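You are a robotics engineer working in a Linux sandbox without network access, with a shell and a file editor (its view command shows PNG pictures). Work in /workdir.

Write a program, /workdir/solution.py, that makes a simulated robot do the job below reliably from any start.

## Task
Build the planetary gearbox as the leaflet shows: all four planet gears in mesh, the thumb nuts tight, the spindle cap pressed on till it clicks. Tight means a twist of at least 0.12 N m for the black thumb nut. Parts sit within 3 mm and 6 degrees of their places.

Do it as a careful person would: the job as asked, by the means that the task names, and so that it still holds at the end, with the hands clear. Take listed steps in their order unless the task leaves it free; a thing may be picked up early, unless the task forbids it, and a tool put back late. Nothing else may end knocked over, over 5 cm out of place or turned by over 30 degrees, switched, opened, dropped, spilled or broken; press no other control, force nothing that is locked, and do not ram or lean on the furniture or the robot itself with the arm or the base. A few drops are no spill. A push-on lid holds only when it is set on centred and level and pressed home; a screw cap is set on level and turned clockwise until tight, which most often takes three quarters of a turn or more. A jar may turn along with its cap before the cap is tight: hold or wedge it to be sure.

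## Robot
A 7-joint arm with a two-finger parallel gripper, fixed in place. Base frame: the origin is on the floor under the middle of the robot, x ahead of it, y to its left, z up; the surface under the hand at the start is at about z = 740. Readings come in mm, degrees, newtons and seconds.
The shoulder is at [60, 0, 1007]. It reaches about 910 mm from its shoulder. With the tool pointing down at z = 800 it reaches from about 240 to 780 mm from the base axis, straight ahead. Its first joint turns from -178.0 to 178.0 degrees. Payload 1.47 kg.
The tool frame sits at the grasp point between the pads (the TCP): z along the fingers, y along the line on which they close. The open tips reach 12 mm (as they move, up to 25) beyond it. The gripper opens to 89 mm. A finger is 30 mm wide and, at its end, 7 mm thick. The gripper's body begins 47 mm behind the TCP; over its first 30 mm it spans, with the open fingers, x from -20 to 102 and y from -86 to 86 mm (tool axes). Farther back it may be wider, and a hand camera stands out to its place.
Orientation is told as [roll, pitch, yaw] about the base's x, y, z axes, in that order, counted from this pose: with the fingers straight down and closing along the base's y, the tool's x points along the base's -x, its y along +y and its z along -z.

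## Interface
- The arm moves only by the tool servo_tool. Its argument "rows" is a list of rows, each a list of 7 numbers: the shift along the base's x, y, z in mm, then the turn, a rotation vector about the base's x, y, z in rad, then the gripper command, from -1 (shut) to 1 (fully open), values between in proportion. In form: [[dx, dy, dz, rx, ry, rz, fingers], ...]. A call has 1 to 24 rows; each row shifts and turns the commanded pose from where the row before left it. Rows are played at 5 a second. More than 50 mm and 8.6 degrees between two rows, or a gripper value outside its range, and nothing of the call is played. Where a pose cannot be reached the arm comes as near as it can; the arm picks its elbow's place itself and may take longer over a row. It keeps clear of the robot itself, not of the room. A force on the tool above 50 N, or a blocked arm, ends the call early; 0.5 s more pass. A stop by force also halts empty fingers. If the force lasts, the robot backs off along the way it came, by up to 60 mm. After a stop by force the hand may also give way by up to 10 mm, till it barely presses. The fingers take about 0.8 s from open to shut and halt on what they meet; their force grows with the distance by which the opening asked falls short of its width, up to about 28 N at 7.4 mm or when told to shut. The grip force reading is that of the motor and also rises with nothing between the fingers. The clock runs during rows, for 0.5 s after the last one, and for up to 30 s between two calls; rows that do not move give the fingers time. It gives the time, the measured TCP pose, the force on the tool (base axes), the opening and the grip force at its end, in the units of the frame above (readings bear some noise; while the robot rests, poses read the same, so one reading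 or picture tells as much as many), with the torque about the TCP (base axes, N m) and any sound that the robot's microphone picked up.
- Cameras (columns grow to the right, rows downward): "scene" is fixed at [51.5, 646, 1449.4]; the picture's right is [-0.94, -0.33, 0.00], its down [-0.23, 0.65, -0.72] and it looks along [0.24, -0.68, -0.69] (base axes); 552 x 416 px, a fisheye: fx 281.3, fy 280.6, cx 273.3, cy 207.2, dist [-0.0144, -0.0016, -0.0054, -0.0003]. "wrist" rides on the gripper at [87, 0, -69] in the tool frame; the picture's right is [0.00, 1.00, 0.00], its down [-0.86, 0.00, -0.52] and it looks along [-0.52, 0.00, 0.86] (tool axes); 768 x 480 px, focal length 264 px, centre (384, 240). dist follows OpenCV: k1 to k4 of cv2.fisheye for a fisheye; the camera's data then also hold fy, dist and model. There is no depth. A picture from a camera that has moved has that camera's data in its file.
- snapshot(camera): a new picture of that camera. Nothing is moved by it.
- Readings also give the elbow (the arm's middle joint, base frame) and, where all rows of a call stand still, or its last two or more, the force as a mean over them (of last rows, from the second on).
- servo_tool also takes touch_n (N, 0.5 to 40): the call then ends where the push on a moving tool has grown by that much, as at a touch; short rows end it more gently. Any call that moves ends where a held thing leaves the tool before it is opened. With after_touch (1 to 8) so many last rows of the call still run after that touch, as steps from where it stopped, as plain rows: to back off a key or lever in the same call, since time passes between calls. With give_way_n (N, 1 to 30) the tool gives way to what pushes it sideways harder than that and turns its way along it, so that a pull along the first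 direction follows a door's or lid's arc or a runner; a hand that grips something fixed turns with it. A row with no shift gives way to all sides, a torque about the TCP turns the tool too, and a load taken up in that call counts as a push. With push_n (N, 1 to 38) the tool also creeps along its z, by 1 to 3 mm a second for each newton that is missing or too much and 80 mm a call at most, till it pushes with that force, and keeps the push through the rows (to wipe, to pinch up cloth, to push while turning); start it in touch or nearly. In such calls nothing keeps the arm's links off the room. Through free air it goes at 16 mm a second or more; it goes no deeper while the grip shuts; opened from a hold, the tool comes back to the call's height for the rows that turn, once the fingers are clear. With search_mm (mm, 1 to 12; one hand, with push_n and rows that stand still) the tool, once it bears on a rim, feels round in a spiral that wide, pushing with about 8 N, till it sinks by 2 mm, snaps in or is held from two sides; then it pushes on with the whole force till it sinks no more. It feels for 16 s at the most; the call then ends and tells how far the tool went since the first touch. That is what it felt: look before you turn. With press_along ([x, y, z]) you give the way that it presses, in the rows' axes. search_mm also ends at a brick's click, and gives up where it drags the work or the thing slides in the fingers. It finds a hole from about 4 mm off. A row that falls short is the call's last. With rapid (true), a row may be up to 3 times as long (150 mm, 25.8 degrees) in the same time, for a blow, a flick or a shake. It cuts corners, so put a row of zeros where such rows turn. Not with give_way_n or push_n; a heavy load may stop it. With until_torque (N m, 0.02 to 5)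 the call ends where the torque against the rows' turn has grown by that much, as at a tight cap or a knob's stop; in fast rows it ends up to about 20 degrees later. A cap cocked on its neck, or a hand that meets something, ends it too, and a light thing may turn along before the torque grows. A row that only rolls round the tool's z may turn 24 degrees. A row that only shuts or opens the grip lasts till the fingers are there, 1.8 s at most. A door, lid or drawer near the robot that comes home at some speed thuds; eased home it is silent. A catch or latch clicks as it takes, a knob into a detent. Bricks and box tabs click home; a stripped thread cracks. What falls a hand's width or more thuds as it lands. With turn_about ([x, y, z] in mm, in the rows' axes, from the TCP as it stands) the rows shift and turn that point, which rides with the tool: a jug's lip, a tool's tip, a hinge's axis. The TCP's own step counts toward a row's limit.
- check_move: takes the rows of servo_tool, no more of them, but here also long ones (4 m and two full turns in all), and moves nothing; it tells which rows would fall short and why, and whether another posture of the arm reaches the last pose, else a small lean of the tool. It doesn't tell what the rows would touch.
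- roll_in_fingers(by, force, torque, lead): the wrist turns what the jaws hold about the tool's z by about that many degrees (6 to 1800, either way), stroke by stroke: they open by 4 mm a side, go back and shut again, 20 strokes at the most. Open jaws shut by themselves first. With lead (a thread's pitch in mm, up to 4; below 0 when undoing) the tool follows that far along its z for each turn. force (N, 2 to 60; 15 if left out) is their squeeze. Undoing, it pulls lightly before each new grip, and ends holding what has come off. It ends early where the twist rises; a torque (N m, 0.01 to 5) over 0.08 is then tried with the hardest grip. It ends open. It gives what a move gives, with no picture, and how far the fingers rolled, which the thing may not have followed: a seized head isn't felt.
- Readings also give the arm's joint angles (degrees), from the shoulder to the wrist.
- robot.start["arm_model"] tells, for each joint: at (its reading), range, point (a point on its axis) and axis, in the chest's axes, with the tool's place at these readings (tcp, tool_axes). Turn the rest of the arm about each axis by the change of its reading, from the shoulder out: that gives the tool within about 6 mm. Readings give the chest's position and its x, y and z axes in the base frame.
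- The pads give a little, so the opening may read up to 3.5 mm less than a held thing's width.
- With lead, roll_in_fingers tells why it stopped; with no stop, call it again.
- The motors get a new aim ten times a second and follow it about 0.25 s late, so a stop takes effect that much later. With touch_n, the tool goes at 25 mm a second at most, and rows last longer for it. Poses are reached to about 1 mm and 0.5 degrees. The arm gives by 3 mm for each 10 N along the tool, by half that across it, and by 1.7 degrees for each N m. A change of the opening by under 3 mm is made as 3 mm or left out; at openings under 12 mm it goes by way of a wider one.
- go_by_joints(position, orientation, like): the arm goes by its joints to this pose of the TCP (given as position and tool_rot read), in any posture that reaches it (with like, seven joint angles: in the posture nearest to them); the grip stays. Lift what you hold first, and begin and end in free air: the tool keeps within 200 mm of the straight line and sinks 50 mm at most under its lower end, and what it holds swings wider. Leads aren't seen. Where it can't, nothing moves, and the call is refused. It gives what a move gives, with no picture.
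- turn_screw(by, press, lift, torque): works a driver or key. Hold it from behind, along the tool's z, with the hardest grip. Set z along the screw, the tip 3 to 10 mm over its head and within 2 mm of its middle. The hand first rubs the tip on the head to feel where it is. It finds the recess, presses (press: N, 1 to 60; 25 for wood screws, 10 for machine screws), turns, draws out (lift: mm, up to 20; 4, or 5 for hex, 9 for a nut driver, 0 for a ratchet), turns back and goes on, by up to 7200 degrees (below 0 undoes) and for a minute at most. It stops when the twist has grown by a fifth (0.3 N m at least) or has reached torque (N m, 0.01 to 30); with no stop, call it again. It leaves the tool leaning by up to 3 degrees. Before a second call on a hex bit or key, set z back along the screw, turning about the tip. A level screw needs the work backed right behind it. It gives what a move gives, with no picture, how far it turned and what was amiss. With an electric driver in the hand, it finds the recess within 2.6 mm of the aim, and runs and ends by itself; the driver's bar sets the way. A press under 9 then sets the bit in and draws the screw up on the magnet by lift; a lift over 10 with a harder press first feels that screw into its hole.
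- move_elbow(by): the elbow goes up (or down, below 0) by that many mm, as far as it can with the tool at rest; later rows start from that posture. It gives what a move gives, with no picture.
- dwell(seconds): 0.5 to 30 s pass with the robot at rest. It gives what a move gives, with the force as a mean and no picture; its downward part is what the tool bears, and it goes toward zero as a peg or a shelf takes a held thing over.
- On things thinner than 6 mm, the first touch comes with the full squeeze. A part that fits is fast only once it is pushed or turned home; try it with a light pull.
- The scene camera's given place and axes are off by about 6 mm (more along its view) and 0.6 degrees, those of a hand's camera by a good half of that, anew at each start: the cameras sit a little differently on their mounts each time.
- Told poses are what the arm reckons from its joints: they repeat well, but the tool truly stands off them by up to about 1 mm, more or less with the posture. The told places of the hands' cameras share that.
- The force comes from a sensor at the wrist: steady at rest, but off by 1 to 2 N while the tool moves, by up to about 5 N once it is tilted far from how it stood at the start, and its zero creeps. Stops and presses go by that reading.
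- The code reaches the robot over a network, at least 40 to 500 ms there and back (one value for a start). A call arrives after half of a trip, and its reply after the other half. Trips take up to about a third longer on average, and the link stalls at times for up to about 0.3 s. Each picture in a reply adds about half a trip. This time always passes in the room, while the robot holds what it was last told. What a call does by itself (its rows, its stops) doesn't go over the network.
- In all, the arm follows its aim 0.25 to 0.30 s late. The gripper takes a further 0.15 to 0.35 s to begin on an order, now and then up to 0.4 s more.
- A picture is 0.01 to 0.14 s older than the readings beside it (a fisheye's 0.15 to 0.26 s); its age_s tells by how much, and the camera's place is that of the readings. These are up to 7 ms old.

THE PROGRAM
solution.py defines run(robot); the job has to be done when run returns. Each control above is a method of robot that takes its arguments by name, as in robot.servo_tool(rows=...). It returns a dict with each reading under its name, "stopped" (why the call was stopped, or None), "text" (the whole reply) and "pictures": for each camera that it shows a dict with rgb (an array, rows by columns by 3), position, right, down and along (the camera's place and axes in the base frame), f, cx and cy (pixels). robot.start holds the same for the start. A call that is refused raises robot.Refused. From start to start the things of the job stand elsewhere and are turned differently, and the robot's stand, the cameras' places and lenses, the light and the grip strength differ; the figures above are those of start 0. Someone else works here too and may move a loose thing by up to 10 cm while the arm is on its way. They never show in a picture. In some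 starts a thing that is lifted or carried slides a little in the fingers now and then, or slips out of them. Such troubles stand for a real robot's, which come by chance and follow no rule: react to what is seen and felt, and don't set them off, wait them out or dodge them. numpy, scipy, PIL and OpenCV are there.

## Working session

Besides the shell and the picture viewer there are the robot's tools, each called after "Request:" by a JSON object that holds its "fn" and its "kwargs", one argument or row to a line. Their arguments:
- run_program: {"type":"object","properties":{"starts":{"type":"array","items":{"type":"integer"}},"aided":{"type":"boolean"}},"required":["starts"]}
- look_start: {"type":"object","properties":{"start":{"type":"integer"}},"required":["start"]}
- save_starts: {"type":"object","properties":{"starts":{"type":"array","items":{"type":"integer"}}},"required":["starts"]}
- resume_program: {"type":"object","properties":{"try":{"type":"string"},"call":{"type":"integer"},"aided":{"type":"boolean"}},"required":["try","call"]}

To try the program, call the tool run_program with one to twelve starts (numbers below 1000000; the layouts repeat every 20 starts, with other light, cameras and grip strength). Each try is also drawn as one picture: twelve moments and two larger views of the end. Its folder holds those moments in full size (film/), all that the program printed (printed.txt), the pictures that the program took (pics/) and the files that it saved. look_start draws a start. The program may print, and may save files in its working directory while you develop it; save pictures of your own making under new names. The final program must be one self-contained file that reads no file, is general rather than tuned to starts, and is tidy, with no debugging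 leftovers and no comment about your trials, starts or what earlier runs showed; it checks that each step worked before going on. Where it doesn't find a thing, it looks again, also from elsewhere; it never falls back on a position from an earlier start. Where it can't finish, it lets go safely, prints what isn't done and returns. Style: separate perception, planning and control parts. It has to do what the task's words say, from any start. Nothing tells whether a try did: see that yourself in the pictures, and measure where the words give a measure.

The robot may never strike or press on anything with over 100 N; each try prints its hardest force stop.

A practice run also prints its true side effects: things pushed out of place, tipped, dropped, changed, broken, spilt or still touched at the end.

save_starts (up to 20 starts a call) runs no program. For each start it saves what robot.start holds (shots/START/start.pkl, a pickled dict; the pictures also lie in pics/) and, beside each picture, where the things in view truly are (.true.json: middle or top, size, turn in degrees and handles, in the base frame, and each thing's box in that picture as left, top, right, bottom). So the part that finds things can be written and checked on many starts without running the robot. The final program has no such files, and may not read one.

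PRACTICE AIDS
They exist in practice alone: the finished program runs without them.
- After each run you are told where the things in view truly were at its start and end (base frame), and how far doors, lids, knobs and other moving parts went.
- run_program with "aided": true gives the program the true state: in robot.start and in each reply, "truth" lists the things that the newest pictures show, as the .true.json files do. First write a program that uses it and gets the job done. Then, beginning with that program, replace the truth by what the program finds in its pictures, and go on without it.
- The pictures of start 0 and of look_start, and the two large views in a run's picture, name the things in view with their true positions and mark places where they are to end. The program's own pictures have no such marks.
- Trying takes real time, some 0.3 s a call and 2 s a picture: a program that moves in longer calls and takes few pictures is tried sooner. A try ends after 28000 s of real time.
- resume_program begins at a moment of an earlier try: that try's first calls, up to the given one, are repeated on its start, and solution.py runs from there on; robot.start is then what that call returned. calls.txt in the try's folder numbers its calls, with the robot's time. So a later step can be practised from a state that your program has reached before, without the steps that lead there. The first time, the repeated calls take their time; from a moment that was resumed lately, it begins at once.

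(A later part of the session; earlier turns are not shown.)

```bash
cd /workdir && cat src/40_detect.py src/45_locate.py; cat tmp/t43.py tmp/t45.py tmp/ed.py
```

```text
# =============================================================================
# Perception: finding things by colour and outline
# =============================================================================

PAINT = {"base": "slate", "bearing": "red", "carrier": "pale", "ring": "blue", "sun": "yellow", "planet": "orange",
         "bracket": "pale", "nut": "black", "crank": "red", "cap": "green"}


def over(value, limit, width):
    """A soft step from 0 to 1."""
    return np.clip((value - limit) / width + 0.5, 0, 1)


def log_colour(rgb):
    """Red and blue against green, and brightness."""
    logs = np.log(np.asarray(rgb, np.float32) + 4)
    return np.stack([logs[..., 0] - logs[..., 1], logs[..., 2] - logs[..., 1], logs[..., 1]], -1)


def table_tint(views):
    """Red and blue of the table, which is the least warm of the large areas in views from high up."""
    samples = np.vstack([log_colour(view.smooth[::4, ::4])[view.unmasked[::4, ::4] > 0] for view in views])
    samples = samples[samples[:, 2] > np.percentile(samples[:, 2], 55), :2]
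    warmth = samples[:, 0] - samples[:, 1]
    tint = np.median(samples[warmth < np.percentile(warmth, 30)], 0)
    for window in (0.06, 0.05, 0.04, 0.04):
        tint = np.median(samples[np.abs(samples - tint).max(1) < window], 0)
    return tint


def colours_at(view, pixels, tint):
    """The colours at some pixels against the table's, whose brightness changes with each picture's exposure."""
    samples = log_colour(view.smooth[::6, ::6])[view.unmasked[::6, ::6] > 0]
    grey = samples[np.abs(samples[:, :2] - tint).max(1) < 0.045, 2]
    light = np.percentile(grey, 75) if len(grey) > 0.08 * len(samples) else np.median(samples[:, 2]) - 0.2
    rgb = cv2.remap(view.smooth, pixels, None, cv2.INTER_LINEAR)
    colours = log_colour(rgb) - np.r_[tint, light].astype(np.float32)
    clipped = (rgb.max(-1) > 247) & (rgb[..., 1] > 170)  # overexposed wood and white get their colours back
    woody = clipped & (colours[..., 1] < np.interp(rgb[..., 1], (242, 253), (-0.17, -0.09))) & (rgb[..., 2] < 238)
    colours[clipped & ~woody, :2] = 0.09, -0.08
    colours[woody & (colours[..., 1] > -0.55) & (colours[..., 0] < 0.4), :2] = 0.22, -0.31
    return colours


def paint_share(colour, paint):
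    """How surely each colour, measured against the table's, is that paint."""
    red, blue, light = np.moveaxis(colour, -1, 0)
    warmth = red - blue
    return {
        "table": lambda: over(-np.abs(warmth), -0.06, 0.05) * over(-np.abs(red), -0.1, 0.05) * over(light, -0.5, 0.2),
        "wood": lambda: (over(warmth, 0.36, 0.1) * over(-warmth, -0.85, 0.1) * over(light, -0.35, 0.2)
                         * over(-np.abs(red - 0.415 * warmth), -0.045, 0.03)),
        "pale": lambda: over(warmth, 0.05, 0.04) * over(-warmth, -0.34, 0.1) * over(light, -0.65, 0.2),
        "slate": lambda: over(-np.abs(warmth), -0.2, 0.1) * over(-light, 0.3, 0.15),
        "black": lambda: over(-light, 0.55, 0.4) * over(-red, -0.45, 0.15) * over(red, -0.1, 0.1) * over(blue, -0.7, 0.2)
                         * over(-blue, -0.15, 0.1),
        "blue": lambda: over(blue, 0.17, 0.12),
        "green": lambda: over(-red, 0.08, 0.12) * over(-blue, 0.22, 0.15),
        "yellow": lambda: over(-blue, 0.7, 0.25) * over(red, 0.05, 0.1) * over(-red, -0.48, 0.1),
        "orange": lambda: over(red, 0.5, 0.15) * over(-blue - 0.4 * red, 0, 0.12),
        "red": lambda: over(red, 0.22, 0.15) * over(blue + 0.4 * red, 0, 0.1),
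    }[paint]()


def lookalikes(kind, things):
    """The things that bear the same paint as a part, the black knob of the crank included."""
    return [thing for thing in things if PAINT[thing.kind] == PAINT[kind] or (kind, thing.kind) == ("nut", "crank")]


def painted_points(kind):
    """The points of a part's surface that bear its paint."""
    points = SHAPES[kind].skin
    if kind == "bearing":
        return np.c_[circle(7.6), np.full(48, 7.0)]
    return points[points[:, 2] < {"base": 10, "crank": 8.5}.get(kind, np.inf)]


def blot(pixels, shape, gap):
    """A mask that covers the pixels and the gaps between them."""
    mask = np.zeros(shape, np.uint8)
    cells = np.round(pixels).astype(int)
    columns, rows = cells[np.all((cells >= 0) & (cells < shape[::-1]), axis=1)].T
    mask[rows, columns] = 1
    return cv2.morphologyEx(mask, cv2.MORPH_CLOSE, np.ones((gap, gap), np.uint8)).astype(np.float32)


def disc(diameter):
    return cv2.getStructuringElement(cv2.MORPH_ELLIPSE, (int(diameter) | 1,) * 2)


class Chart:
    """Pictures laid flat on a stretch of the table."""

    def __init__(self, views, low, high, cell, tint):
        self.views, self.cell, self.corner, self.tint = views, cell, np.array(low[:2], float), tint
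        self.grid = np.stack(np.meshgrid(np.arange(low[0], high[0], cell), np.arange(low[1], high[1], cell)), -1)
        self.layers = {}

    def layer(self, height):
        """Each view's colours on a level plane, and how well it sees them."""
        if height not in self.layers:
            points = np.dstack([self.grid, np.full(self.grid.shape[:2], height)])
            colours, weights = [], []
            for view in self.views:
                pixels = view.pixels(points).astype(np.float32)
                colours.append(colours_at(view, pixels, self.tint))
                rays = view.camera.p - points
                sharpness = rays[..., 2] / np.linalg.norm(rays, axis=2) ** 3
                exposed = np.where(view.smooth[..., 2] > 235, 0.2, 1).astype(np.float32)
                weights.append(cv2.remap(view.unmasked * exposed, pixels, None, cv2.INTER_NEAREST) * sharpness)
            self.layers[height] = np.array(colours), np.array(weights, np.float32)
        return self.layers[height]

    def share(self, paint, height):
        colours, weights = self.layer(height)
        return (paint_share(colours, paint) * weights).sum(0) / (weights.sum(0) + 1e-9)

    def patches(self, mask):
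        """The outlines of a mask's patches, the largest first."""
        outlines = cv2.findContours(mask.astype(np.uint8), cv2.RETR_EXTERNAL, cv2.CHAIN_APPROX_SIMPLE)[0]
        outlines = sorted(outlines, key=cv2.contourArea, reverse=True)
        return [(self.corner + outline[:, 0] * self.cell).astype(np.float32) for outline in outlines]

    def beside(self, outlines):
        """How far each cell lies from the nearest of some convex outlines."""
        mask = np.ones(self.grid.shape[:2], np.uint8)
        for outline in outlines:
            cv2.fillConvexPoly(mask, np.round((outline - self.corner) / self.cell).astype(np.int32), 0)
        return cv2.distanceTransform(mask, cv2.DIST_L2, 3).astype(float) * self.cell

    def boards(self):
        wood = (cv2.blur(self.share("wood", BOARD_Z), (3, 3)) > 0.5).astype(np.uint8)
        found = []
        for patch in self.patches(cv2.morphologyEx(wood, cv2.MORPH_OPEN, disc(10 / self.cell))):
            middle, size, angle = cv2.minAreaRect(patch)
            if 170 < min(size) and max(size) < 300 and cv2.contourArea(patch) > 0.6 * np.prod(size):
                found.append(cv2.boxPoints((middle, np.add(size, self.cell), angle)).astype(float))
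        return found

    def leaflet(self, boards):
        """The footprint of the leaflet, found by its front edge, or None."""
        colours, weights = self.layer(TABLE_Z)
        bare = (paint_share(colours, "table") * (weights > 0)).max(0)
        signs = (self.share("pale", TABLE_Z) * (1 - bare) - bare).astype(np.float32)
        middle, half = np.mean(boards, (0, 1)), int(250 / self.cell)
        behind = (self.grid - middle) @ unit(middle) > 50
        offsets = (np.indices((2 * half + 1,) * 2).T - half) * self.cell
        best, found = 0.35, None
        for facing in heading(middle) + np.arange(-60, 61, 2):
            depth, across = offsets @ towards(facing)[:2], np.abs(offsets @ towards(facing + 90)[:2])
            inside = (np.abs(depth - 25) < 25) & (across < LEAFLET_WIDTH / 2)
            around = (np.abs(depth - 10) < 40) & (across < LEAFLET_WIDTH / 2 + 30) & ~inside
            score = cv2.filter2D(signs, -1, (inside / inside.sum() - around / around.sum()) / 2) * behind
            if score.max() > best:
                best, front = score.max(), self.grid.reshape(-1, 2)[score.argmax()]
                found = front + (rectangle(LEAFLET_DEPTH, LEAFLET_WIDTH) + [LEAFLET_DEPTH / 2, 0]) @ turn(UP, -facing)[:2, :2]
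        return found

    def covered(self, things, height):
        """Where things cover a layer in any of the views."""
        mask = np.zeros(self.grid.shape[:2], np.float32)
        for thing in things:
            for view in self.views:
                rays = thing.skin - view.camera.p
                points = view.camera.p + rays * (height - view.camera.p[2]) / np.minimum(rays[:, 2:], -1)
                mask = np.maximum(mask, blot((points[:, :2] - self.corner) / self.cell, mask.shape, 5))
        return cv2.dilate(mask, disc(3))

    def sightings(self, kind, known, allowed):
        """Places where a patch has a part's paint and outline and is none of the known things, the likeliest first."""
        points = painted_points(kind)
        height = BOARD_Z + {"base": 0, "bearing": 14, "ring": 22, "sun": 14}.get(kind, 7)
        paint = self.share(PAINT[kind], height) * (1 - self.covered(lookalikes(kind, known), height))
        bare = np.minimum(self.share("table", height) + self.share("wood", height), 1)
        half = int((SHAPES[kind].radius + 20) / self.cell)
        score = 0
        for yaw in range(0, {"base": 90, "bracket": 120, "crank": 360}.get(kind, 1), 10):
            inside = blot(Pose.level((0, 0, 0), yaw)(points)[:, :2] / self.cell + half, (2 * half + 1,) * 2, 3)
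            around = cv2.dilate(inside, disc(32 / self.cell)) - cv2.dilate(inside, disc(10 / self.cell))
            fill, spill, free = (cv2.filter2D(image, -1, mask / mask.sum())
                                 for image, mask in ((paint, inside), (paint, around), (bare, around)))
            score = np.maximum(score, (fill - spill) * np.clip(1.5 * free, 0.5, 1))
        score = score * allowed
        peaks = (score > 0.17) & (score == ndimage.maximum_filter(score, int(2 * SHAPES[kind].radius / self.cell)))
        return self.grid[peaks][np.argsort(-score[peaks])]


class Cutout:
    """The signs for and against a paint around a spot, redrawn as a view would show them head-on."""

    def __init__(self, view, spot, reach, cell, paint, tint, others):
        self.eye, self.half = view.camera.p, int(reach / cell)
        self.axes = swing(view.camera.axis, spot - self.eye) @ view.camera.R
        self.focal = np.linalg.norm(spot - self.eye) / cell
        steps = np.arange(-self.half, self.half + 1) * cell
        pixels = view.pixels(spot + np.stack(np.meshgrid(steps, steps), -1) @ self.axes[:, :2].T).astype(np.float32)
        seen = cv2.remap(view.unmasked, pixels, None, cv2.INTER_NEAREST)
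        for thing in others:
            seen *= 1 - blot(self.pixels(thing.skin), seen.shape, int(4.5 / cell) | 1)
        self.signs = ((2 * paint_share(colours_at(view, pixels, tint), paint) - 1) * seen).astype(np.float32)

    def pixels(self, points):
        local = (points - self.eye) @ self.axes
        return local[..., :2] / np.maximum(local[..., 2:], 1) * self.focal + self.half


def attitudes(kind, tilts):
    """Ways in which a part may lie at these tilts, close enough together for one of them to match its outline."""
    for tilt in tilts:
        count = int(22 * np.sin(np.radians(tilt))) + 1
        yaws = range(0, {"ring": 120, "bracket": 120, "crank": 360}.get(kind, 1), 8 if tilt < 20 else 15)
        for side in np.arange(count) * 360 / count:
            yield from (turn(towards(side), tilt) @ turn(UP, yaw) for yaw in yaws)


def outline_matches(views, kind, site, tint, tilts):
    """(share of the outline that is filled, pose) for the ways a part may lie at a site, the best first."""
    shape, highest_foot = SHAPES[kind], site.highest_foot
    centre = painted_points(kind).mean(0)
    points = painted_points(kind) - centre
    extent = np.linalg.norm(points, axis=1).max()
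    cell = max(0.9, extent / 22)
    middle = np.r_[site.spot[:2], (TABLE_Z + highest_foot) / 2 + centre[2]]
    heights = np.arange(TABLE_Z, highest_foot + extent + 2, 2.0)
    steps = np.arange(-24, 24.1, 1.5)
    places = np.stack(np.meshgrid(heights, middle[0] + steps, middle[1] + steps, indexing="ij"), -1)[..., [1, 2, 0]]
    cutouts = [Cutout(view, middle, extent + 45, cell, PAINT[kind], tint, lookalikes(kind, site.others))
               for view in views]
    lookups = [np.clip(np.round(cut.pixels(places)).astype(int), 0, 2 * cut.half) for cut in cutouts]
    half, matches = int(1.2 * extent / cell) + 2, []
    for rotation in attitudes(kind, tilts):
        feet = heights + ((shape.corners - centre) @ rotation[2]).min()
        levels = np.flatnonzero((feet > TABLE_Z - 2) & (feet < highest_foot + 2))
        score, area = 0, 0
        for cut, lookup in zip(cutouts, lookups):
            stencil = blot(cut.pixels(middle + points @ rotation.T) - cut.half + half, (2 * half + 1,) * 2, 3)
            score += cv2.filter2D(cut.signs, -1, stencil)[lookup[levels, ..., 1], lookup[levels, ..., 0]]
            area += stencil.sum()
        best = np.unravel_index(score.argmax(), score.shape)
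        matches.append((score[best], score[best] / area, Pose(places[levels][best] - rotation @ centre, rotation)))
    return [match[1:] for match in sorted(matches, key=lambda match: -match[0])]


def best_of(things):
    return max(things, key=lambda thing: thing.support)


def best_turned(views, thing, spread, others, rounds=NEAR_FIT):
    """The best fit among the turns of a part about its axis that its outline does not tell apart."""
    yaws = {"base": range(0, 360, 90), "carrier": range(0, 90, 11), "sun": range(0, 60, 10), "planet": (0, 10, 20)}
    starts = [thing.at(thing.pose @ Pose.level((0, 0, 0), yaw)) for yaw in yaws.get(thing.kind, (0,))]
    return best_of(fit(views, start, spread, others, rounds) for start in starts)


def flattened(thing, height):
    """A part set level at a height, with its middle kept over the same spot."""
    return thing.at(Pose.level([*thing.middle[:2], height], thing.pose.yaw))


class Site:
    """Where a part is sought: a spot, the things known to stand near it, and the height of the ground."""

    def __init__(self, spot, others, ground):
        self.spot, self.others, self.ground = spot, others, ground
        self.on_build = len(others) > 1 and any(
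            thing.kind == "base" and np.linalg.norm(thing.middle[:2] - spot[:2]) < 95 for thing in others)
        self.highest_foot = TABLE_Z + 85 if self.on_build else BOARD_Z + 9

    def judged(self, thing):
        """A fit, with less support the more it sinks into the ground or into other things, or hangs in the air."""
        points = thing.skin
        depths = [other.shape.depth_at(other.pose.inverse()(points)) for other in self.others]
        inside = sum((depth > 1.2).mean() for depth in depths)
        sunk = (self.ground(points, -5) - points[:, 2]).max()
        aloft = (points[:, 2] - self.ground(points, 5)).min() - PEDESTAL * (thing.kind == "bearing")
        floating = aloft > 3 and all(depth.max() < -1.9 for depth in depths)
        doubt = 0.04 * np.clip(sunk - 1.5, 0, 6) + min(1.5 * inside, 0.3) + 0.06 * floating
        return Thing(thing.kind, thing.pose, thing.support - doubt)

    def stood(self, thing, overturned=False):
        """A part set level, or upside down, on the table, a board or the pedestal unless it lies clearly higher."""
        foot, lowest = thing.middle[2] - thing.shape.height / 2, self.ground(thing.middle[None], -5)[0]
        floors = [lowest, BOARD_Z] + [BOARD_Z + PEDESTAL] * (thing.kind == "bearing")
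        floor = min(floors, key=lambda height: abs(height - foot))
        level = flattened(thing, foot if self.on_build and foot > floor + 4 else floor)
        return level.at(level.pose.turned(turn([1, 0, 0], 180), level.middle)) if overturned else level


def settled(views, site, start, spread):
    """The best fit from a rough start."""
    found = fit(views, start, spread, site.others, WIDE_FIT[1:4])
    return site.judged(best_turned(views, found, spread, site.others))


def flipped(thing):
    """A round part turned over about its widest section, which leaves its outline much the same."""
    skin = thing.shape.skin
    rim = skin[np.linalg.norm(skin[:, :2], axis=1) > 0.9 * thing.shape.radius, 2]
    return thing.at(thing.pose @ Pose((rim.min() + rim.max()) * UP, turn([1, 0, 0], 180)))


def rough_fits(views, kind, site, poses):
    """Fits from the likeliest poses with different axes: a few if one of them is good, else many."""
    axes, fits, best = [], [], -1.0
    for pose in poses:
        if len(fits) >= (3 if best > 0.62 else 24):
            break
        if all(angle_between(pose.axis, axis) > 12 for axis in axes):
            axes.append(pose.axis)
            fits.append(fit(views, Thing(kind, pose), ANYHOW, site.others, WIDE_FIT[1:4]))
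            best = max(best, site.judged(fits[-1]).support)
    return sorted((found for found in fits if found.support > best - 0.1), key=lambda found: -found.support)


def locate_base(views, spot, others):
    """The base near a spot; its edges tell it from its shadow better than its colour does."""
    starts = [Thing("base", Pose.level([*spot[:2], TABLE_Z], yaw)) for yaw in range(0, 90, 10)]
    found = best_of(fit(views, start, ROUGH, others, LOOSE_FIT + WIDE_FIT[:3]) for start in starts)
    starts = [found] + [found.at(found.pose.shifted(7 * towards(side))) for side in range(0, 360, 60)]
    found = best_of(fit(views, start, ROUGH, others) for start in starts)
    return best_turned(views, found, STANDING, others, WIDE_FIT[1:])


def locate_tilted(views, kind, site, tint, tilts):
    """The best fit of a part that lies at about one of these tilts, or None if its paint is not there."""
    poses = [pose for share, pose in outline_matches(views, kind, site, tint, tilts) if share > -0.4]
    if not poses:
        return None
    rough, small = rough_fits(views, kind, site, poses), SHAPES[kind].radius < 20
    askew = [site.judged(best_turned(views, found, ANYHOW, site.others)) for found in rough[:5]]
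    askew += [settled(views, site, flipped(found), ANYHOW) for found in rough[:2] if small]
    best = max(askew, key=lambda found: found.support - 0.05 * found.pose.tilt / 180)
    starts = [Thing(kind, pose) for pose in poses if pose.tilt < 1][:1] + [best] * int(best.pose.tilt < 20)
    level = [settled(views, site, site.stood(start), STANDING) for start in starts]
    overturned = [settled(views, site, site.stood(best, True), STANDING)] if small else []
    return max([best, *level, *overturned], key=lambda found: found.support + 0.04 * (found.pose.tilt < 1)
               + 0.03 * (found.pose.tilt > 179) - 0.04 * found.pose.tilt / 180)


def locate(views, kind, site, tint):
    """The part of this kind that lies at a site, in whatever way, or None.  Large parts seldom lie far from level."""
    if kind == "base":
        return locate_base(views, site.spot, site.others)
    slight, steep = (0, 14), (30, 45, 60, 75, 90, 105, 125, 150, 180)
    if SHAPES[kind].radius < 20:
        return locate_tilted(views, kind, site, tint, slight + steep)
    found = locate_tilted(views, kind, site, tint, slight)
    if found and found.support < 0.55:
        return best_of([found, locate_tilted(views, kind, site, tint, steep) or found])
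    return found
exec(open('/workdir/dev/lib.py').read())
L,V,tint,txt=run_data('024_start129'); n=39; spot=np.array([-5.54,-577.02])
b=Bench(); ch=Chart(V[:4],(-300,-800),(700,100),2.0,tint); b.boards=ch.boards(); print(b.boards)
W=upto(L,V,n); site=Site(spot,[],b.ground)
M=outline_matches(W,'nut',site,tint,(0,14,30,45,60,75,90,105,125,150,180)); print([(round(float(s),2),round(p.tilt),p.p.round()) for s,p in M[:6]])
r=locate(W,'nut',site,tint); print(r and (r.middle,r.pose.tilt,r.support))
t=fit(W,Thing('nut',Pose.level([-3,-576,749])),STANDING); print(t.middle,t.support,site.judged(t).support)
cv2.imwrite('tmp/a.png',np.hstack([overlay(v,[r or t],300,zoom=5) for v in W]+[overlay(v,[t],300,zoom=2) for v in W]))
exec(open('/workdir/dev/lib.py').read())
SHAPES['hex']=Shape([Prism(circle(8.35,count=6),33.8,42)],spacing=0.6)
def one(run,verbose):
    L,V,tint,txt=run_data(run); b=Bench(); kind=None; cnt=0; out=[]; lastheld=None
    for line in txt.splitlines():
        m=re.search(r'== choose \((\w+)',line)
        if m: kind=m[1]
        if '== put_on' in line: cnt+=1
        m=re.search(r'#(\d+)\] == check_held.*p\[([^\]]*)\] axis\[([^\]]*)\] yaw(\S+)',line)
        if m: lastheld=(int(m[1]),np.array(m[2].split(),float),float(m[4]))
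        m=re.search(r'#(\d+)\] == check_built +-> True (\[.*\]) cpu',line)
        if not m or 'sun' not in m[2] or cnt>12: continue
        n=int(m[1]); T=eval(m[2]); b.built=[Thing('base',Pose.level([*T[0][1],740],T[0][2]))]
        for k in STEPS[:cnt+(lastheld[0]!=n)]:
            t=Thing(k,seats(b,k)[0])
            for x in T[1:]:
                if x[0]==k: t=Thing(k,Pose.level([*x[1],t.pose.p[2]],T[0][2]+x[2]))
            b.built.append(t)
        v=upto(L,V,n,1)[0]; sun=b.fitted('sun')[0]; oth=[t for t in b.built if t is not sun]
        if lastheld[0]==n: oth.append(Thing(kind,v.tool@Pose(lastheld[1],turn(UP,lastheld[2])@turn([1,0,0],180))))
        sun=fit([v],sun,TURNING,oth,NEAR_FIT); R=[fit([v],Thing('hex',sun.pose@Pose.level((0,0,0),a)),(0.3,0.3,0.5,0.2,0.2,5),oth,NEAR_FIT) for a in (0,15,30,45)]
        out.append((n,kind,lastheld[0]==n,[(round(wrap(r.pose.yaw-T[0][2],60)),round(float(r.support),2)) for r in R]))
    return out
for r in one('024_start127',1)[3:22]: print(*r)
from multiprocessing import Pool
def f(run): return [(run[-3:],*r) for r in one(run,0)]
with Pool(2) as p: R=sum(p.map(f,[f'024_start{s}' for s in (120,121,122,123,124,125,126,128,130,131)]),[])
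for k in ('sun','planet','bracket','nut','crank'):
  for h in (True,False):
    d=[max([s for a,s in r[4] if abs(wrap(a-r[4][0][0],60))>8]+[0])-r[4][0][1] for r in R if r[2]==k and r[3]==h]
    if d: print(k,h,len(d),'margin',np.percentile(d,[50,90,100]).round(2),'own',np.percentile([r[4][0][1] for r in R if r[2]==k and r[3]==h],[0,50]).round(2))

print([r for r in R if max([s for a,s in r[4] if abs(wrap(a-r[4][0][0],60))>8]+[0])-r[4][0][1]>-0.03])
def sub(path, old, new):
    s=open(path).read(); assert s.count(old)==1,(path,old,s.count(old)); open(path,'w').write(s.replace(old,new))
def between(path, a, b, new):
    s=open(path).read(); i=s.index(a); j=s.index(b,i) if b else len(s); open(path,'w').write(s[:i]+new+s[j:])
D,P,A,S,J=['/workdir/src/'+n+'.py' for n in ('40_detect','50_plan','60_arm','70_scout','80_job')]
```

```bash
cd /workdir && cat src/60_arm.py; cat dev/lib.py; cat dev/trace.py dev/watch.py
```

```text
# =============================================================================
# Control
# =============================================================================

class Setback(Exception):
    """A step did not work, but may if it is tried again."""


class Refusal(Setback):
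    """The robot would not make a move."""


class Defeat(Exception):
    """The job cannot go on."""


class Arm:
    """Moves the tool and the fingers, and takes pictures."""

    TOOL_AT_ZERO = np.diag([-1.0, 1.0, -1.0])
    STILL = np.zeros(6)

    def __init__(self, robot, linkage, bench):
        self.robot, self.linkage, self.bench = robot, linkage, bench
        self.reading, self.mount = robot.start, Mount()
        self.pose = self.measured  # where the tool was last sent or seen, which is steadier than a reading
        self.fingers, self.clicked = 1.0, False
        self.held, self.held_width = None, 0.0  # the part between the fingers, at its pose in the tool's frame
        self.taken = Pose()  # that pose when the part was taken or last slid

    @property
    def measured(self):
        axes = Rotation.from_euler("xyz", self.reading["tool_rot"], degrees=True).as_matrix()
        return Pose(self.reading["position"], axes @ self.TOOL_AT_ZERO)

    @property
    def side(self):
        return self.linkage.attitude(self.pose)[1]

    @property
    def twist(self):
        return self.reading["torque"][2]

    @property
    def opening(self):
        return self.reading["grip_width"]

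    @property
    def stop(self):
        return self.reading.get("stopped") or ""

    @property
    def has_lost_hold(self):
        return self.held is not None and self.opening < self.held_width - 5

    def call(self, control, goal=None, **arguments):
        """Runs a control of the robot that should leave the tool at `goal`; tells whether it ran to its end."""
        try:
            self.reading = getattr(self.robot, control)(**arguments)
        except self.robot.Refused as refusal:
            raise Refusal(f"the robot refused a move ({refusal})") from None
        self.pose = goal if goal and not self.stop and self.is_at(goal) else self.measured
        self.clicked |= any(sound in str(self.reading.get("heard")) for sound in ("snap", "click"))
        if "passed its limit" in self.stop or "blocked" in self.stop:
            self.bench.caution = min(self.bench.caution + 40, 120)
        if self.has_lost_hold:
            raise Setback(f"the {self.held.kind} slipped out of the fingers")
        return not self.stop

    def play(self, steps, **options):
        for first in range(0, len(steps), 24):
            batch = steps[first:first + 24]
            rows = [[*map(float, step), self.fingers] for step in batch]
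            if not self.call("servo_tool", reduce(Pose.nudged, batch, self.pose), rows=rows, **options):
                return False
        return True

    def follow(self, way, stride=45.0, rest=1, **options):
        """Goes through the waypoints in straight lines; tells whether nothing stopped it."""
        steps = []
        for start, goal in zip([self.pose, *way], way):
            shift, angle = start.gap_to(goal)
            count = int(max(shift / stride, angle / 8.4)) + 1
            if shift > 0.05 or angle > 0.02:
                steps += [start.step_to(goal) / count] * count
        return self.play(steps + [self.STILL] * rest, **options)

    def is_at(self, goal):
        shift, angle = self.measured.gap_to(goal)
        return shift < 5 and angle < 2.5

    def travel(self, goal, opening=None):
        """Goes to a pose by a route over the things on the table, setting the fingers on the way."""
        if opening is not None:
            self.fingers = self.command(opening)
        for _ in range(2):
            way = route(self.linkage, self.bench, self.pose, goal, self.opening, self.held)
            self.follow(way, 21 if self.held else 45, rest=2)
            if self.is_at(goal):
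                return
            self.play([self.STILL] * 3)
            self.regain_posture()
        raise Setback("the arm did not get where it was sent")

    def swing_to(self, goal):
        """Goes to a pose high over the table by the joints, into the posture with the elbow up."""
        orientation = Rotation.from_matrix(goal.R @ self.TOOL_AT_ZERO).as_euler("xyz", degrees=True)
        posture = self.linkage.posture(goal)
        try:
            self.call("go_by_joints", position=goal.p.tolist(), orientation=orientation.tolist(),
                      **({} if posture is None else {"like": posture.tolist()}))
        except Refusal:
            self.follow(route(self.linkage, self.bench, self.pose, goal, self.opening, self.held))

    def regain_posture(self):
        """Goes up and into the usual posture, with the tool pointing down."""
        high = np.r_[self.linkage.shoulder[:2], TABLE_Z + 340] + 430 * towards(self.linkage.bearing(self.pose.p))
        self.rise(80)
        self.follow([self.linkage.within_reach(Pose(high, self.pose.R))])
        self.swing_to(self.linkage.posed(high, 0))

    def feel(self, goal, force, stride=5.0):
        """Goes slowly towards a pose; tells whether it got there without a touch of that force."""
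        return self.follow([goal], stride, touch_n=force)

    def spiral(self, force, width):
        """Feels round for a hole while pressing down."""
        self.play([self.STILL] * 3, push_n=force, search_mm=width, press_along=[0, 0, -1])
        self.pose = self.measured

    def rise(self, height):
        return self.follow([self.linkage.within_reach(self.pose.shifted(height * UP))], 20)

    def lift_clear(self):
        """Rises straight up until the hand, and what it holds, is above everything near."""
        self.rise(max(self.bench.headroom(self.pose, self.opening, self.held), 5))

    def roll(self, angle, step, advance=0.0, **options):
        """Rolls about the tool's axis (clockwise from behind) in rows of at most `step`, advancing along it."""
        count = int(np.ceil(abs(angle) / step))
        axis = self.pose.axis
        return self.play([np.r_[advance * axis, np.radians(angle) * axis] / count] * count, **options)

    @staticmethod
    def command(opening):
        return float(np.clip(2 * opening / FULL_OPENING - 1, -1, 1))

    def open_to(self, opening):
        self.held, self.fingers = None, self.command(opening)
        self.play([self.STILL] * 2)

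    def close_on(self, width):
        """Grips with the full force; tells whether the fingers met something of about that width."""
        self.open_to(width - 12 if width > 30 else 0)
        self.held_width = self.opening
        return -3.5 < self.opening - width < 3

    def look(self):
        picture = self.robot.snapshot(camera="wrist")["pictures"]["wrist"]
        self.mount.learn(self.measured, camera_pose(picture))
        view = View(picture, self.mount, self.opening)
        self.pose = view.tool
        return view
import sys,glob,time,json; sys.path.insert(0,'/workdir')
from tools import *
for _f in sorted(glob.glob('/workdir/src/*.py')): exec(compile(open(_f).read(),_f,'exec'))
np.set_printoptions(precision=2,suppress=True,linewidth=170)
KIND={'gearbox base':'base','thrust bearing':'bearing','planet carrier':'carrier','ring gear':'ring','sun gear':'sun','planet gear':'planet','top bracket':'bracket','black thumb nut':'nut','gearbox crank':'crank','spindle cap':'cap'}
def true_thing(t):
    k=KIND[t['name']]; s=SHAPES[k]; R=turn(UP,t['yaw']); c=(s.low+s.high)/2
    return Thing(k,Pose(np.array(t['centre'])-R@c,R))
def views_of(L):
    m=Mount()
    for l in L:
        if 'pic' in l: m.learn(Pose(*l['pose']),camera_pose(l['pic']))
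    return [View(l['pic'],m,l.get('width',89)) for l in L if 'pic' in l]
def overlay(view,things,n=380,others=(),zoom=1.25,focus=None):
    U=[]
    for t in things:
        P=t.pose(list(t.shape.edges(t.pose.inverse()(view.camera.p)))[0]); k=view.shows(P)
        for o in [*things,*others]: k&=~o.hides(P,view.camera.p)
        U.append(view.pixels(P[k]))
    uv=np.vstack([view.pixels(t.pose(t.shape.corners)) for t in (focus or things)]); lo=uv.min(0); hi=uv.max(0); c=(lo+hi)/2; h=(hi-lo).max()/2*zoom; sc=n/2/h
    A=np.array([[sc,0,n/2-sc*c[0]],[0,sc,n/2-sc*c[1]]])
    im=gam(cv2.warpAffine(view.rgb[:,:,::-1],A,(n,n),flags=cv2.INTER_CUBIC))
    for u in np.vstack(U)@A[:,:2].T+A[:,2]: cv2.circle(im,tuple((u*16).astype(int)),10,(255,255,0),-1,cv2.LINE_AA,4)
    return im
def label(im,s): cv2.putText(im,s,(3,14),0,0.45,(0,0,0),3); cv2.putText(im,s,(3,14),0,0.45,(255,255,255),1); return im
S9=[0,1,2,6,7,8,10,13,15,16,17,19]
def data(s,run='009'):
    """log, calibrated views, truth dicts"""
    L=load(f'{run}_start{s}'); V=views_of(L); th={}
    for l in L:
        for t in l['truth']: th[(t['name'],tuple(t['centre']))]=t
    T=list(th.values()); b=true_thing([t for t in T if t['name']=='gearbox base'][0])
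    W=V[3:6]+sorted(V[6:],key=lambda v:np.linalg.norm(v.tool.p-b.middle))[:3]
    r=fit(V[3:6],b,STANDING,calibrate=True); r=fit(W,r,STANDING,calibrate=True,prior=b.pose); r=fit(W,r,STANDING,calibrate=True,rounds=NEAR_FIT,prior=b.pose)
    if 'V' in sys.argv[0]: print(s,round(r.support,2),b.pose.step_to(r.pose)[:3],V[0].mount.error.p,np.degrees(turn_vector(V[0].mount.error.R)),[int(np.linalg.norm((v.tool.p-b.middle)[:2])) for v in W])
    return L,V,T
def poly(t): return Pose.level(t['centre'],t['yaw'])(np.c_[rectangle(*t['size'][:2]),np.zeros(4)])[:,:2]
import re
def run_data(run):
    """log entries, calibrated views, tint, log text"""
    L=load(run); V=views_of(L); txt=open(f'/workdir/runs/{run}/log.txt').read()
    e=[np.array(eval(x)) for x in re.findall(r'array\((\[[^\]]*\])\)',[l for l in txt.splitlines() if '== find_base' in l][0])]
    V[0].mount.error=Pose(e[0],Rotation.from_rotvec(np.radians(e[1])).as_matrix())
    return L,V,table_tint(V[:4]),txt
def upto(L,V,n,k=2): return [v for l,v in zip(L,V) if l['n']<=n][-k:]
def crop(v,c,half=60,n=380):
    cut=swing(v.camera.axis,c-v.camera.p)@v.camera.R; u=np.linspace(-half,half,n)
    px=v.pixels(np.array(c)+np.stack(np.meshgrid(u,u),-1)@cut[:,:2].T).astype(np.float32)
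    return gam(cv2.remap(np.ascontiguousarray(v.rgb[:,:,::-1]),px,None,cv2.INTER_CUBIC))
# ---- dev instrumentation ----
import pickle as _pk, time as _tm, traceback as _tb
np.set_printoptions(precision=2, suppress=True, linewidth=200)
_LOG = open('log.txt', 'w'); _PICS = []; _STATE = {'n': 0, 't': 0.0}
def note(*a):
    print(f"[{_STATE['t']:.0f}s #{_STATE['n']}]", *[round(float(x), 2) if isinstance(x, (float, np.floating)) else x for x in a], file=_LOG, flush=True)
def _ps(p): return f"p{np.round(p.p,2)} yaw{p.yaw:.1f} tilt{p.tilt:.1f}"
Thing.__repr__ = lambda s: f"<{s.kind} {_ps(s.pose)} s{s.support:.2f}>"
class _Traced:
    def __init__(s, robot):
        s._r = robot; s.start = robot.start; s.Refused = robot.Refused; s.truth = robot.start.get('truth')
    def __getattr__(s, name):
        def call(**kw):
            r = getattr(s._r, name)(**kw); _STATE['n'] += 1
            if 'time' in r: _STATE['t'] = r['time']
            if r.get('truth'): s.truth = r['truth']
            opts = {k: (np.round(v, 2).tolist() if isinstance(v, (list, float)) else v) for k, v in kw.items() if k != 'rows'}
            if 'rows' in kw: opts['n'] = len(kw['rows']); opts['d'] = np.round(np.sum(kw['rows'], 0)[:3], 1).tolist()
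            if name == 'snapshot':
                pic = dict(r['pictures'][kw['camera']]); pic['rgb'] = cv2.imencode('.png', pic['rgb'])[1]
                _PICS.append(dict(pic=pic, pose=_STATE.get('pose'), width=_STATE.get('w'), truth=r.get('truth'), n=_STATE['n']))
                note('  snap', len(_PICS) - 1)
            elif 'position' in r:
                _STATE['pose'] = (np.array(r['position']), Rotation.from_euler('xyz', r['tool_rot'], degrees=True).as_matrix() @ np.diag([-1., 1, -1])); _STATE['w'] = r['grip_width']
                extra = [l for l in r['text'].splitlines() if l.split(':')[0].strip() not in r and 'joints allow' not in l and not l.startswith('truth')]
                note('  ', name, opts, '->', r['position'], r['tool_rot'], 'F', r.get('mean force') or r['ft_force'], 'T', r['torque'], 'w', r['grip_width'], r['grip_force'], 'q', np.round(r['joint angles']).astype(int).tolist(),
                     {k: v for k, v in r.items() if k not in ('stopped', 'text', 'time', 'position', 'tool_rot', 'ft_force', 'mean force', 'torque', 'grip_width', 'grip_force', 'joint angles', 'elbow', 'pictures', 'truth', 'chest position', 'chest axes') and 'joints allow' not in k} or '', str(r['stopped'] or '')[:110], ' | '.join(extra)[:400])
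            else: note('  ', name, r['text'][:300])
            return r
        return call
_run = run
def run(robot):
    try: _run(_Traced(robot))
    except Exception:
        note(_tb.format_exc()); print('CRASH', _tb.format_exc()[-200:])
    finally: _pk.dump(_PICS, open('log.pkl', 'wb'))
# ---- dev: log the key methods ----
KIND={'gearbox base':'base','thrust bearing':'bearing','planet carrier':'carrier','ring gear':'ring','sun gear':'sun','planet gear':'planet','top bracket':'bracket','black thumb nut':'nut','gearbox crank':'crank','spindle cap':'cap'}
def _fmt(x):
    if isinstance(x, Pose): return _ps(x)
    if isinstance(x, Grip): return f"<grip w{x.width:.0f} c{x.cost:.1f} lean{angle_between(x.pose.axis,-UP):.0f} p{np.round(x.pose.p,1)}>"
    if isinstance(x, View): return 'view'
    if isinstance(x, (tuple, list)): return '(' + ', '.join(_fmt(y) for y in x) + ')'
    if isinstance(x, (float, np.floating)): return f"{x:.2f}"
    return str(x)
def _watch(cls, name, args=True, before=False, after=None):
    f = getattr(cls, name)
    def g(s, *a, **k):
        if before: note('>>', name, _fmt(a) if args else '')
        t0 = _tm.process_time(); r = f(s, *a, **k)
        try:
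          if not before or r is not None or after: note('==', name, _fmt(a) if args and not before else '', '' if r is None and after else '-> ' + _fmt(r), after(s) if after else '', f'cpu{_tm.process_time()-t0:.1f}')
        except Exception as e: note('== log failed', name, repr(e))
        return r
    setattr(cls, name, g)
def _truth(s, kinds=None):
    T = s.arm.robot.truth or []
    return 'TRUTH ' + '; '.join(f"{KIND[t['name']]} {t['centre']} y{t['yaw']:.0f} t{t.get('tilt',0)}" for t in T if t['name'] in KIND and (kinds is None or KIND[t['name']] in kinds) and (not s.bench.built or np.linalg.norm(np.array(t['centre'][:2]) - s.bench.base.pose.p[:2]) < 80))
def _held(s):
    h = s.arm.held; return f"p{np.round(h.pose.p,1)} axis{np.round(np.degrees(h.pose.axis[:2]),1)} yaw{heading(h.pose.R[:,0]):.1f} s{h.support:.2f}"
_watch(Scout, 'inspect'); _watch(Scout, 'find', before=True)
_watch(Scout, 'draw_overview', after=lambda s: (np.round([b.mean(0) for b in s.bench.boards]).tolist(), None if s.bench.leaflet is None else len(s.bench.leaflet)))
_watch(Scout, 'find_base', after=lambda s: (s.bench.base, s.arm.mount.error.p, np.degrees(turn_vector(s.arm.mount.error.R))))
_watch(Scout, 'check_held', False, after=_held)
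_watch(Scout, 'check_built', False, after=lambda s: [(t.kind, np.round(t.pose.p[:2], 1).tolist(), round(float(wrap(t.pose.yaw - (s.bench.base.pose.yaw if t.kind != 'base' else 0), PERIOD[t.kind])), 1), round(float(t.support), 2)) for t in s.bench.built if t.kind in ('base', 'carrier', 'sun')])
_refit = Scout.refit
def _r(s, view, thing, spread, *a):
    r = _refit(s, view, thing, spread, *a)
    if spread in (STANDING, LYING, SEATED): st = thing.pose.step_to(r.pose); note('== seen', thing.kind, np.round(st[:3], 1), np.round(np.degrees(st[3:]), 1), f's{r.support:.2f}')
    return r
Scout.refit = _r
_watch(Builder, 'choose'); _watch(Builder, 'lower', False); _watch(Builder, 'set_down', before=True); _watch(Builder, 'tighten', False); _watch(Builder, 'run_down', False)
_watch(Builder, 'put_on', False, after=lambda s: _truth(s, ('base', s.bench.built[-1].kind)) if s.arm.robot.truth else '')
_watch(Planner, 'resting', False) if 0 else None
_init = Setback.__init__
def _sb(s, *a): _init(s, *a); note('!! SETBACK', *a)
Setback.__init__ = _sb
def print(*a, _p=print, **k):
    if k: return _p(*a, **k)
    note('PRINT', *a)
    if not str(a[0]).startswith('Trying'): _p(*a)
```

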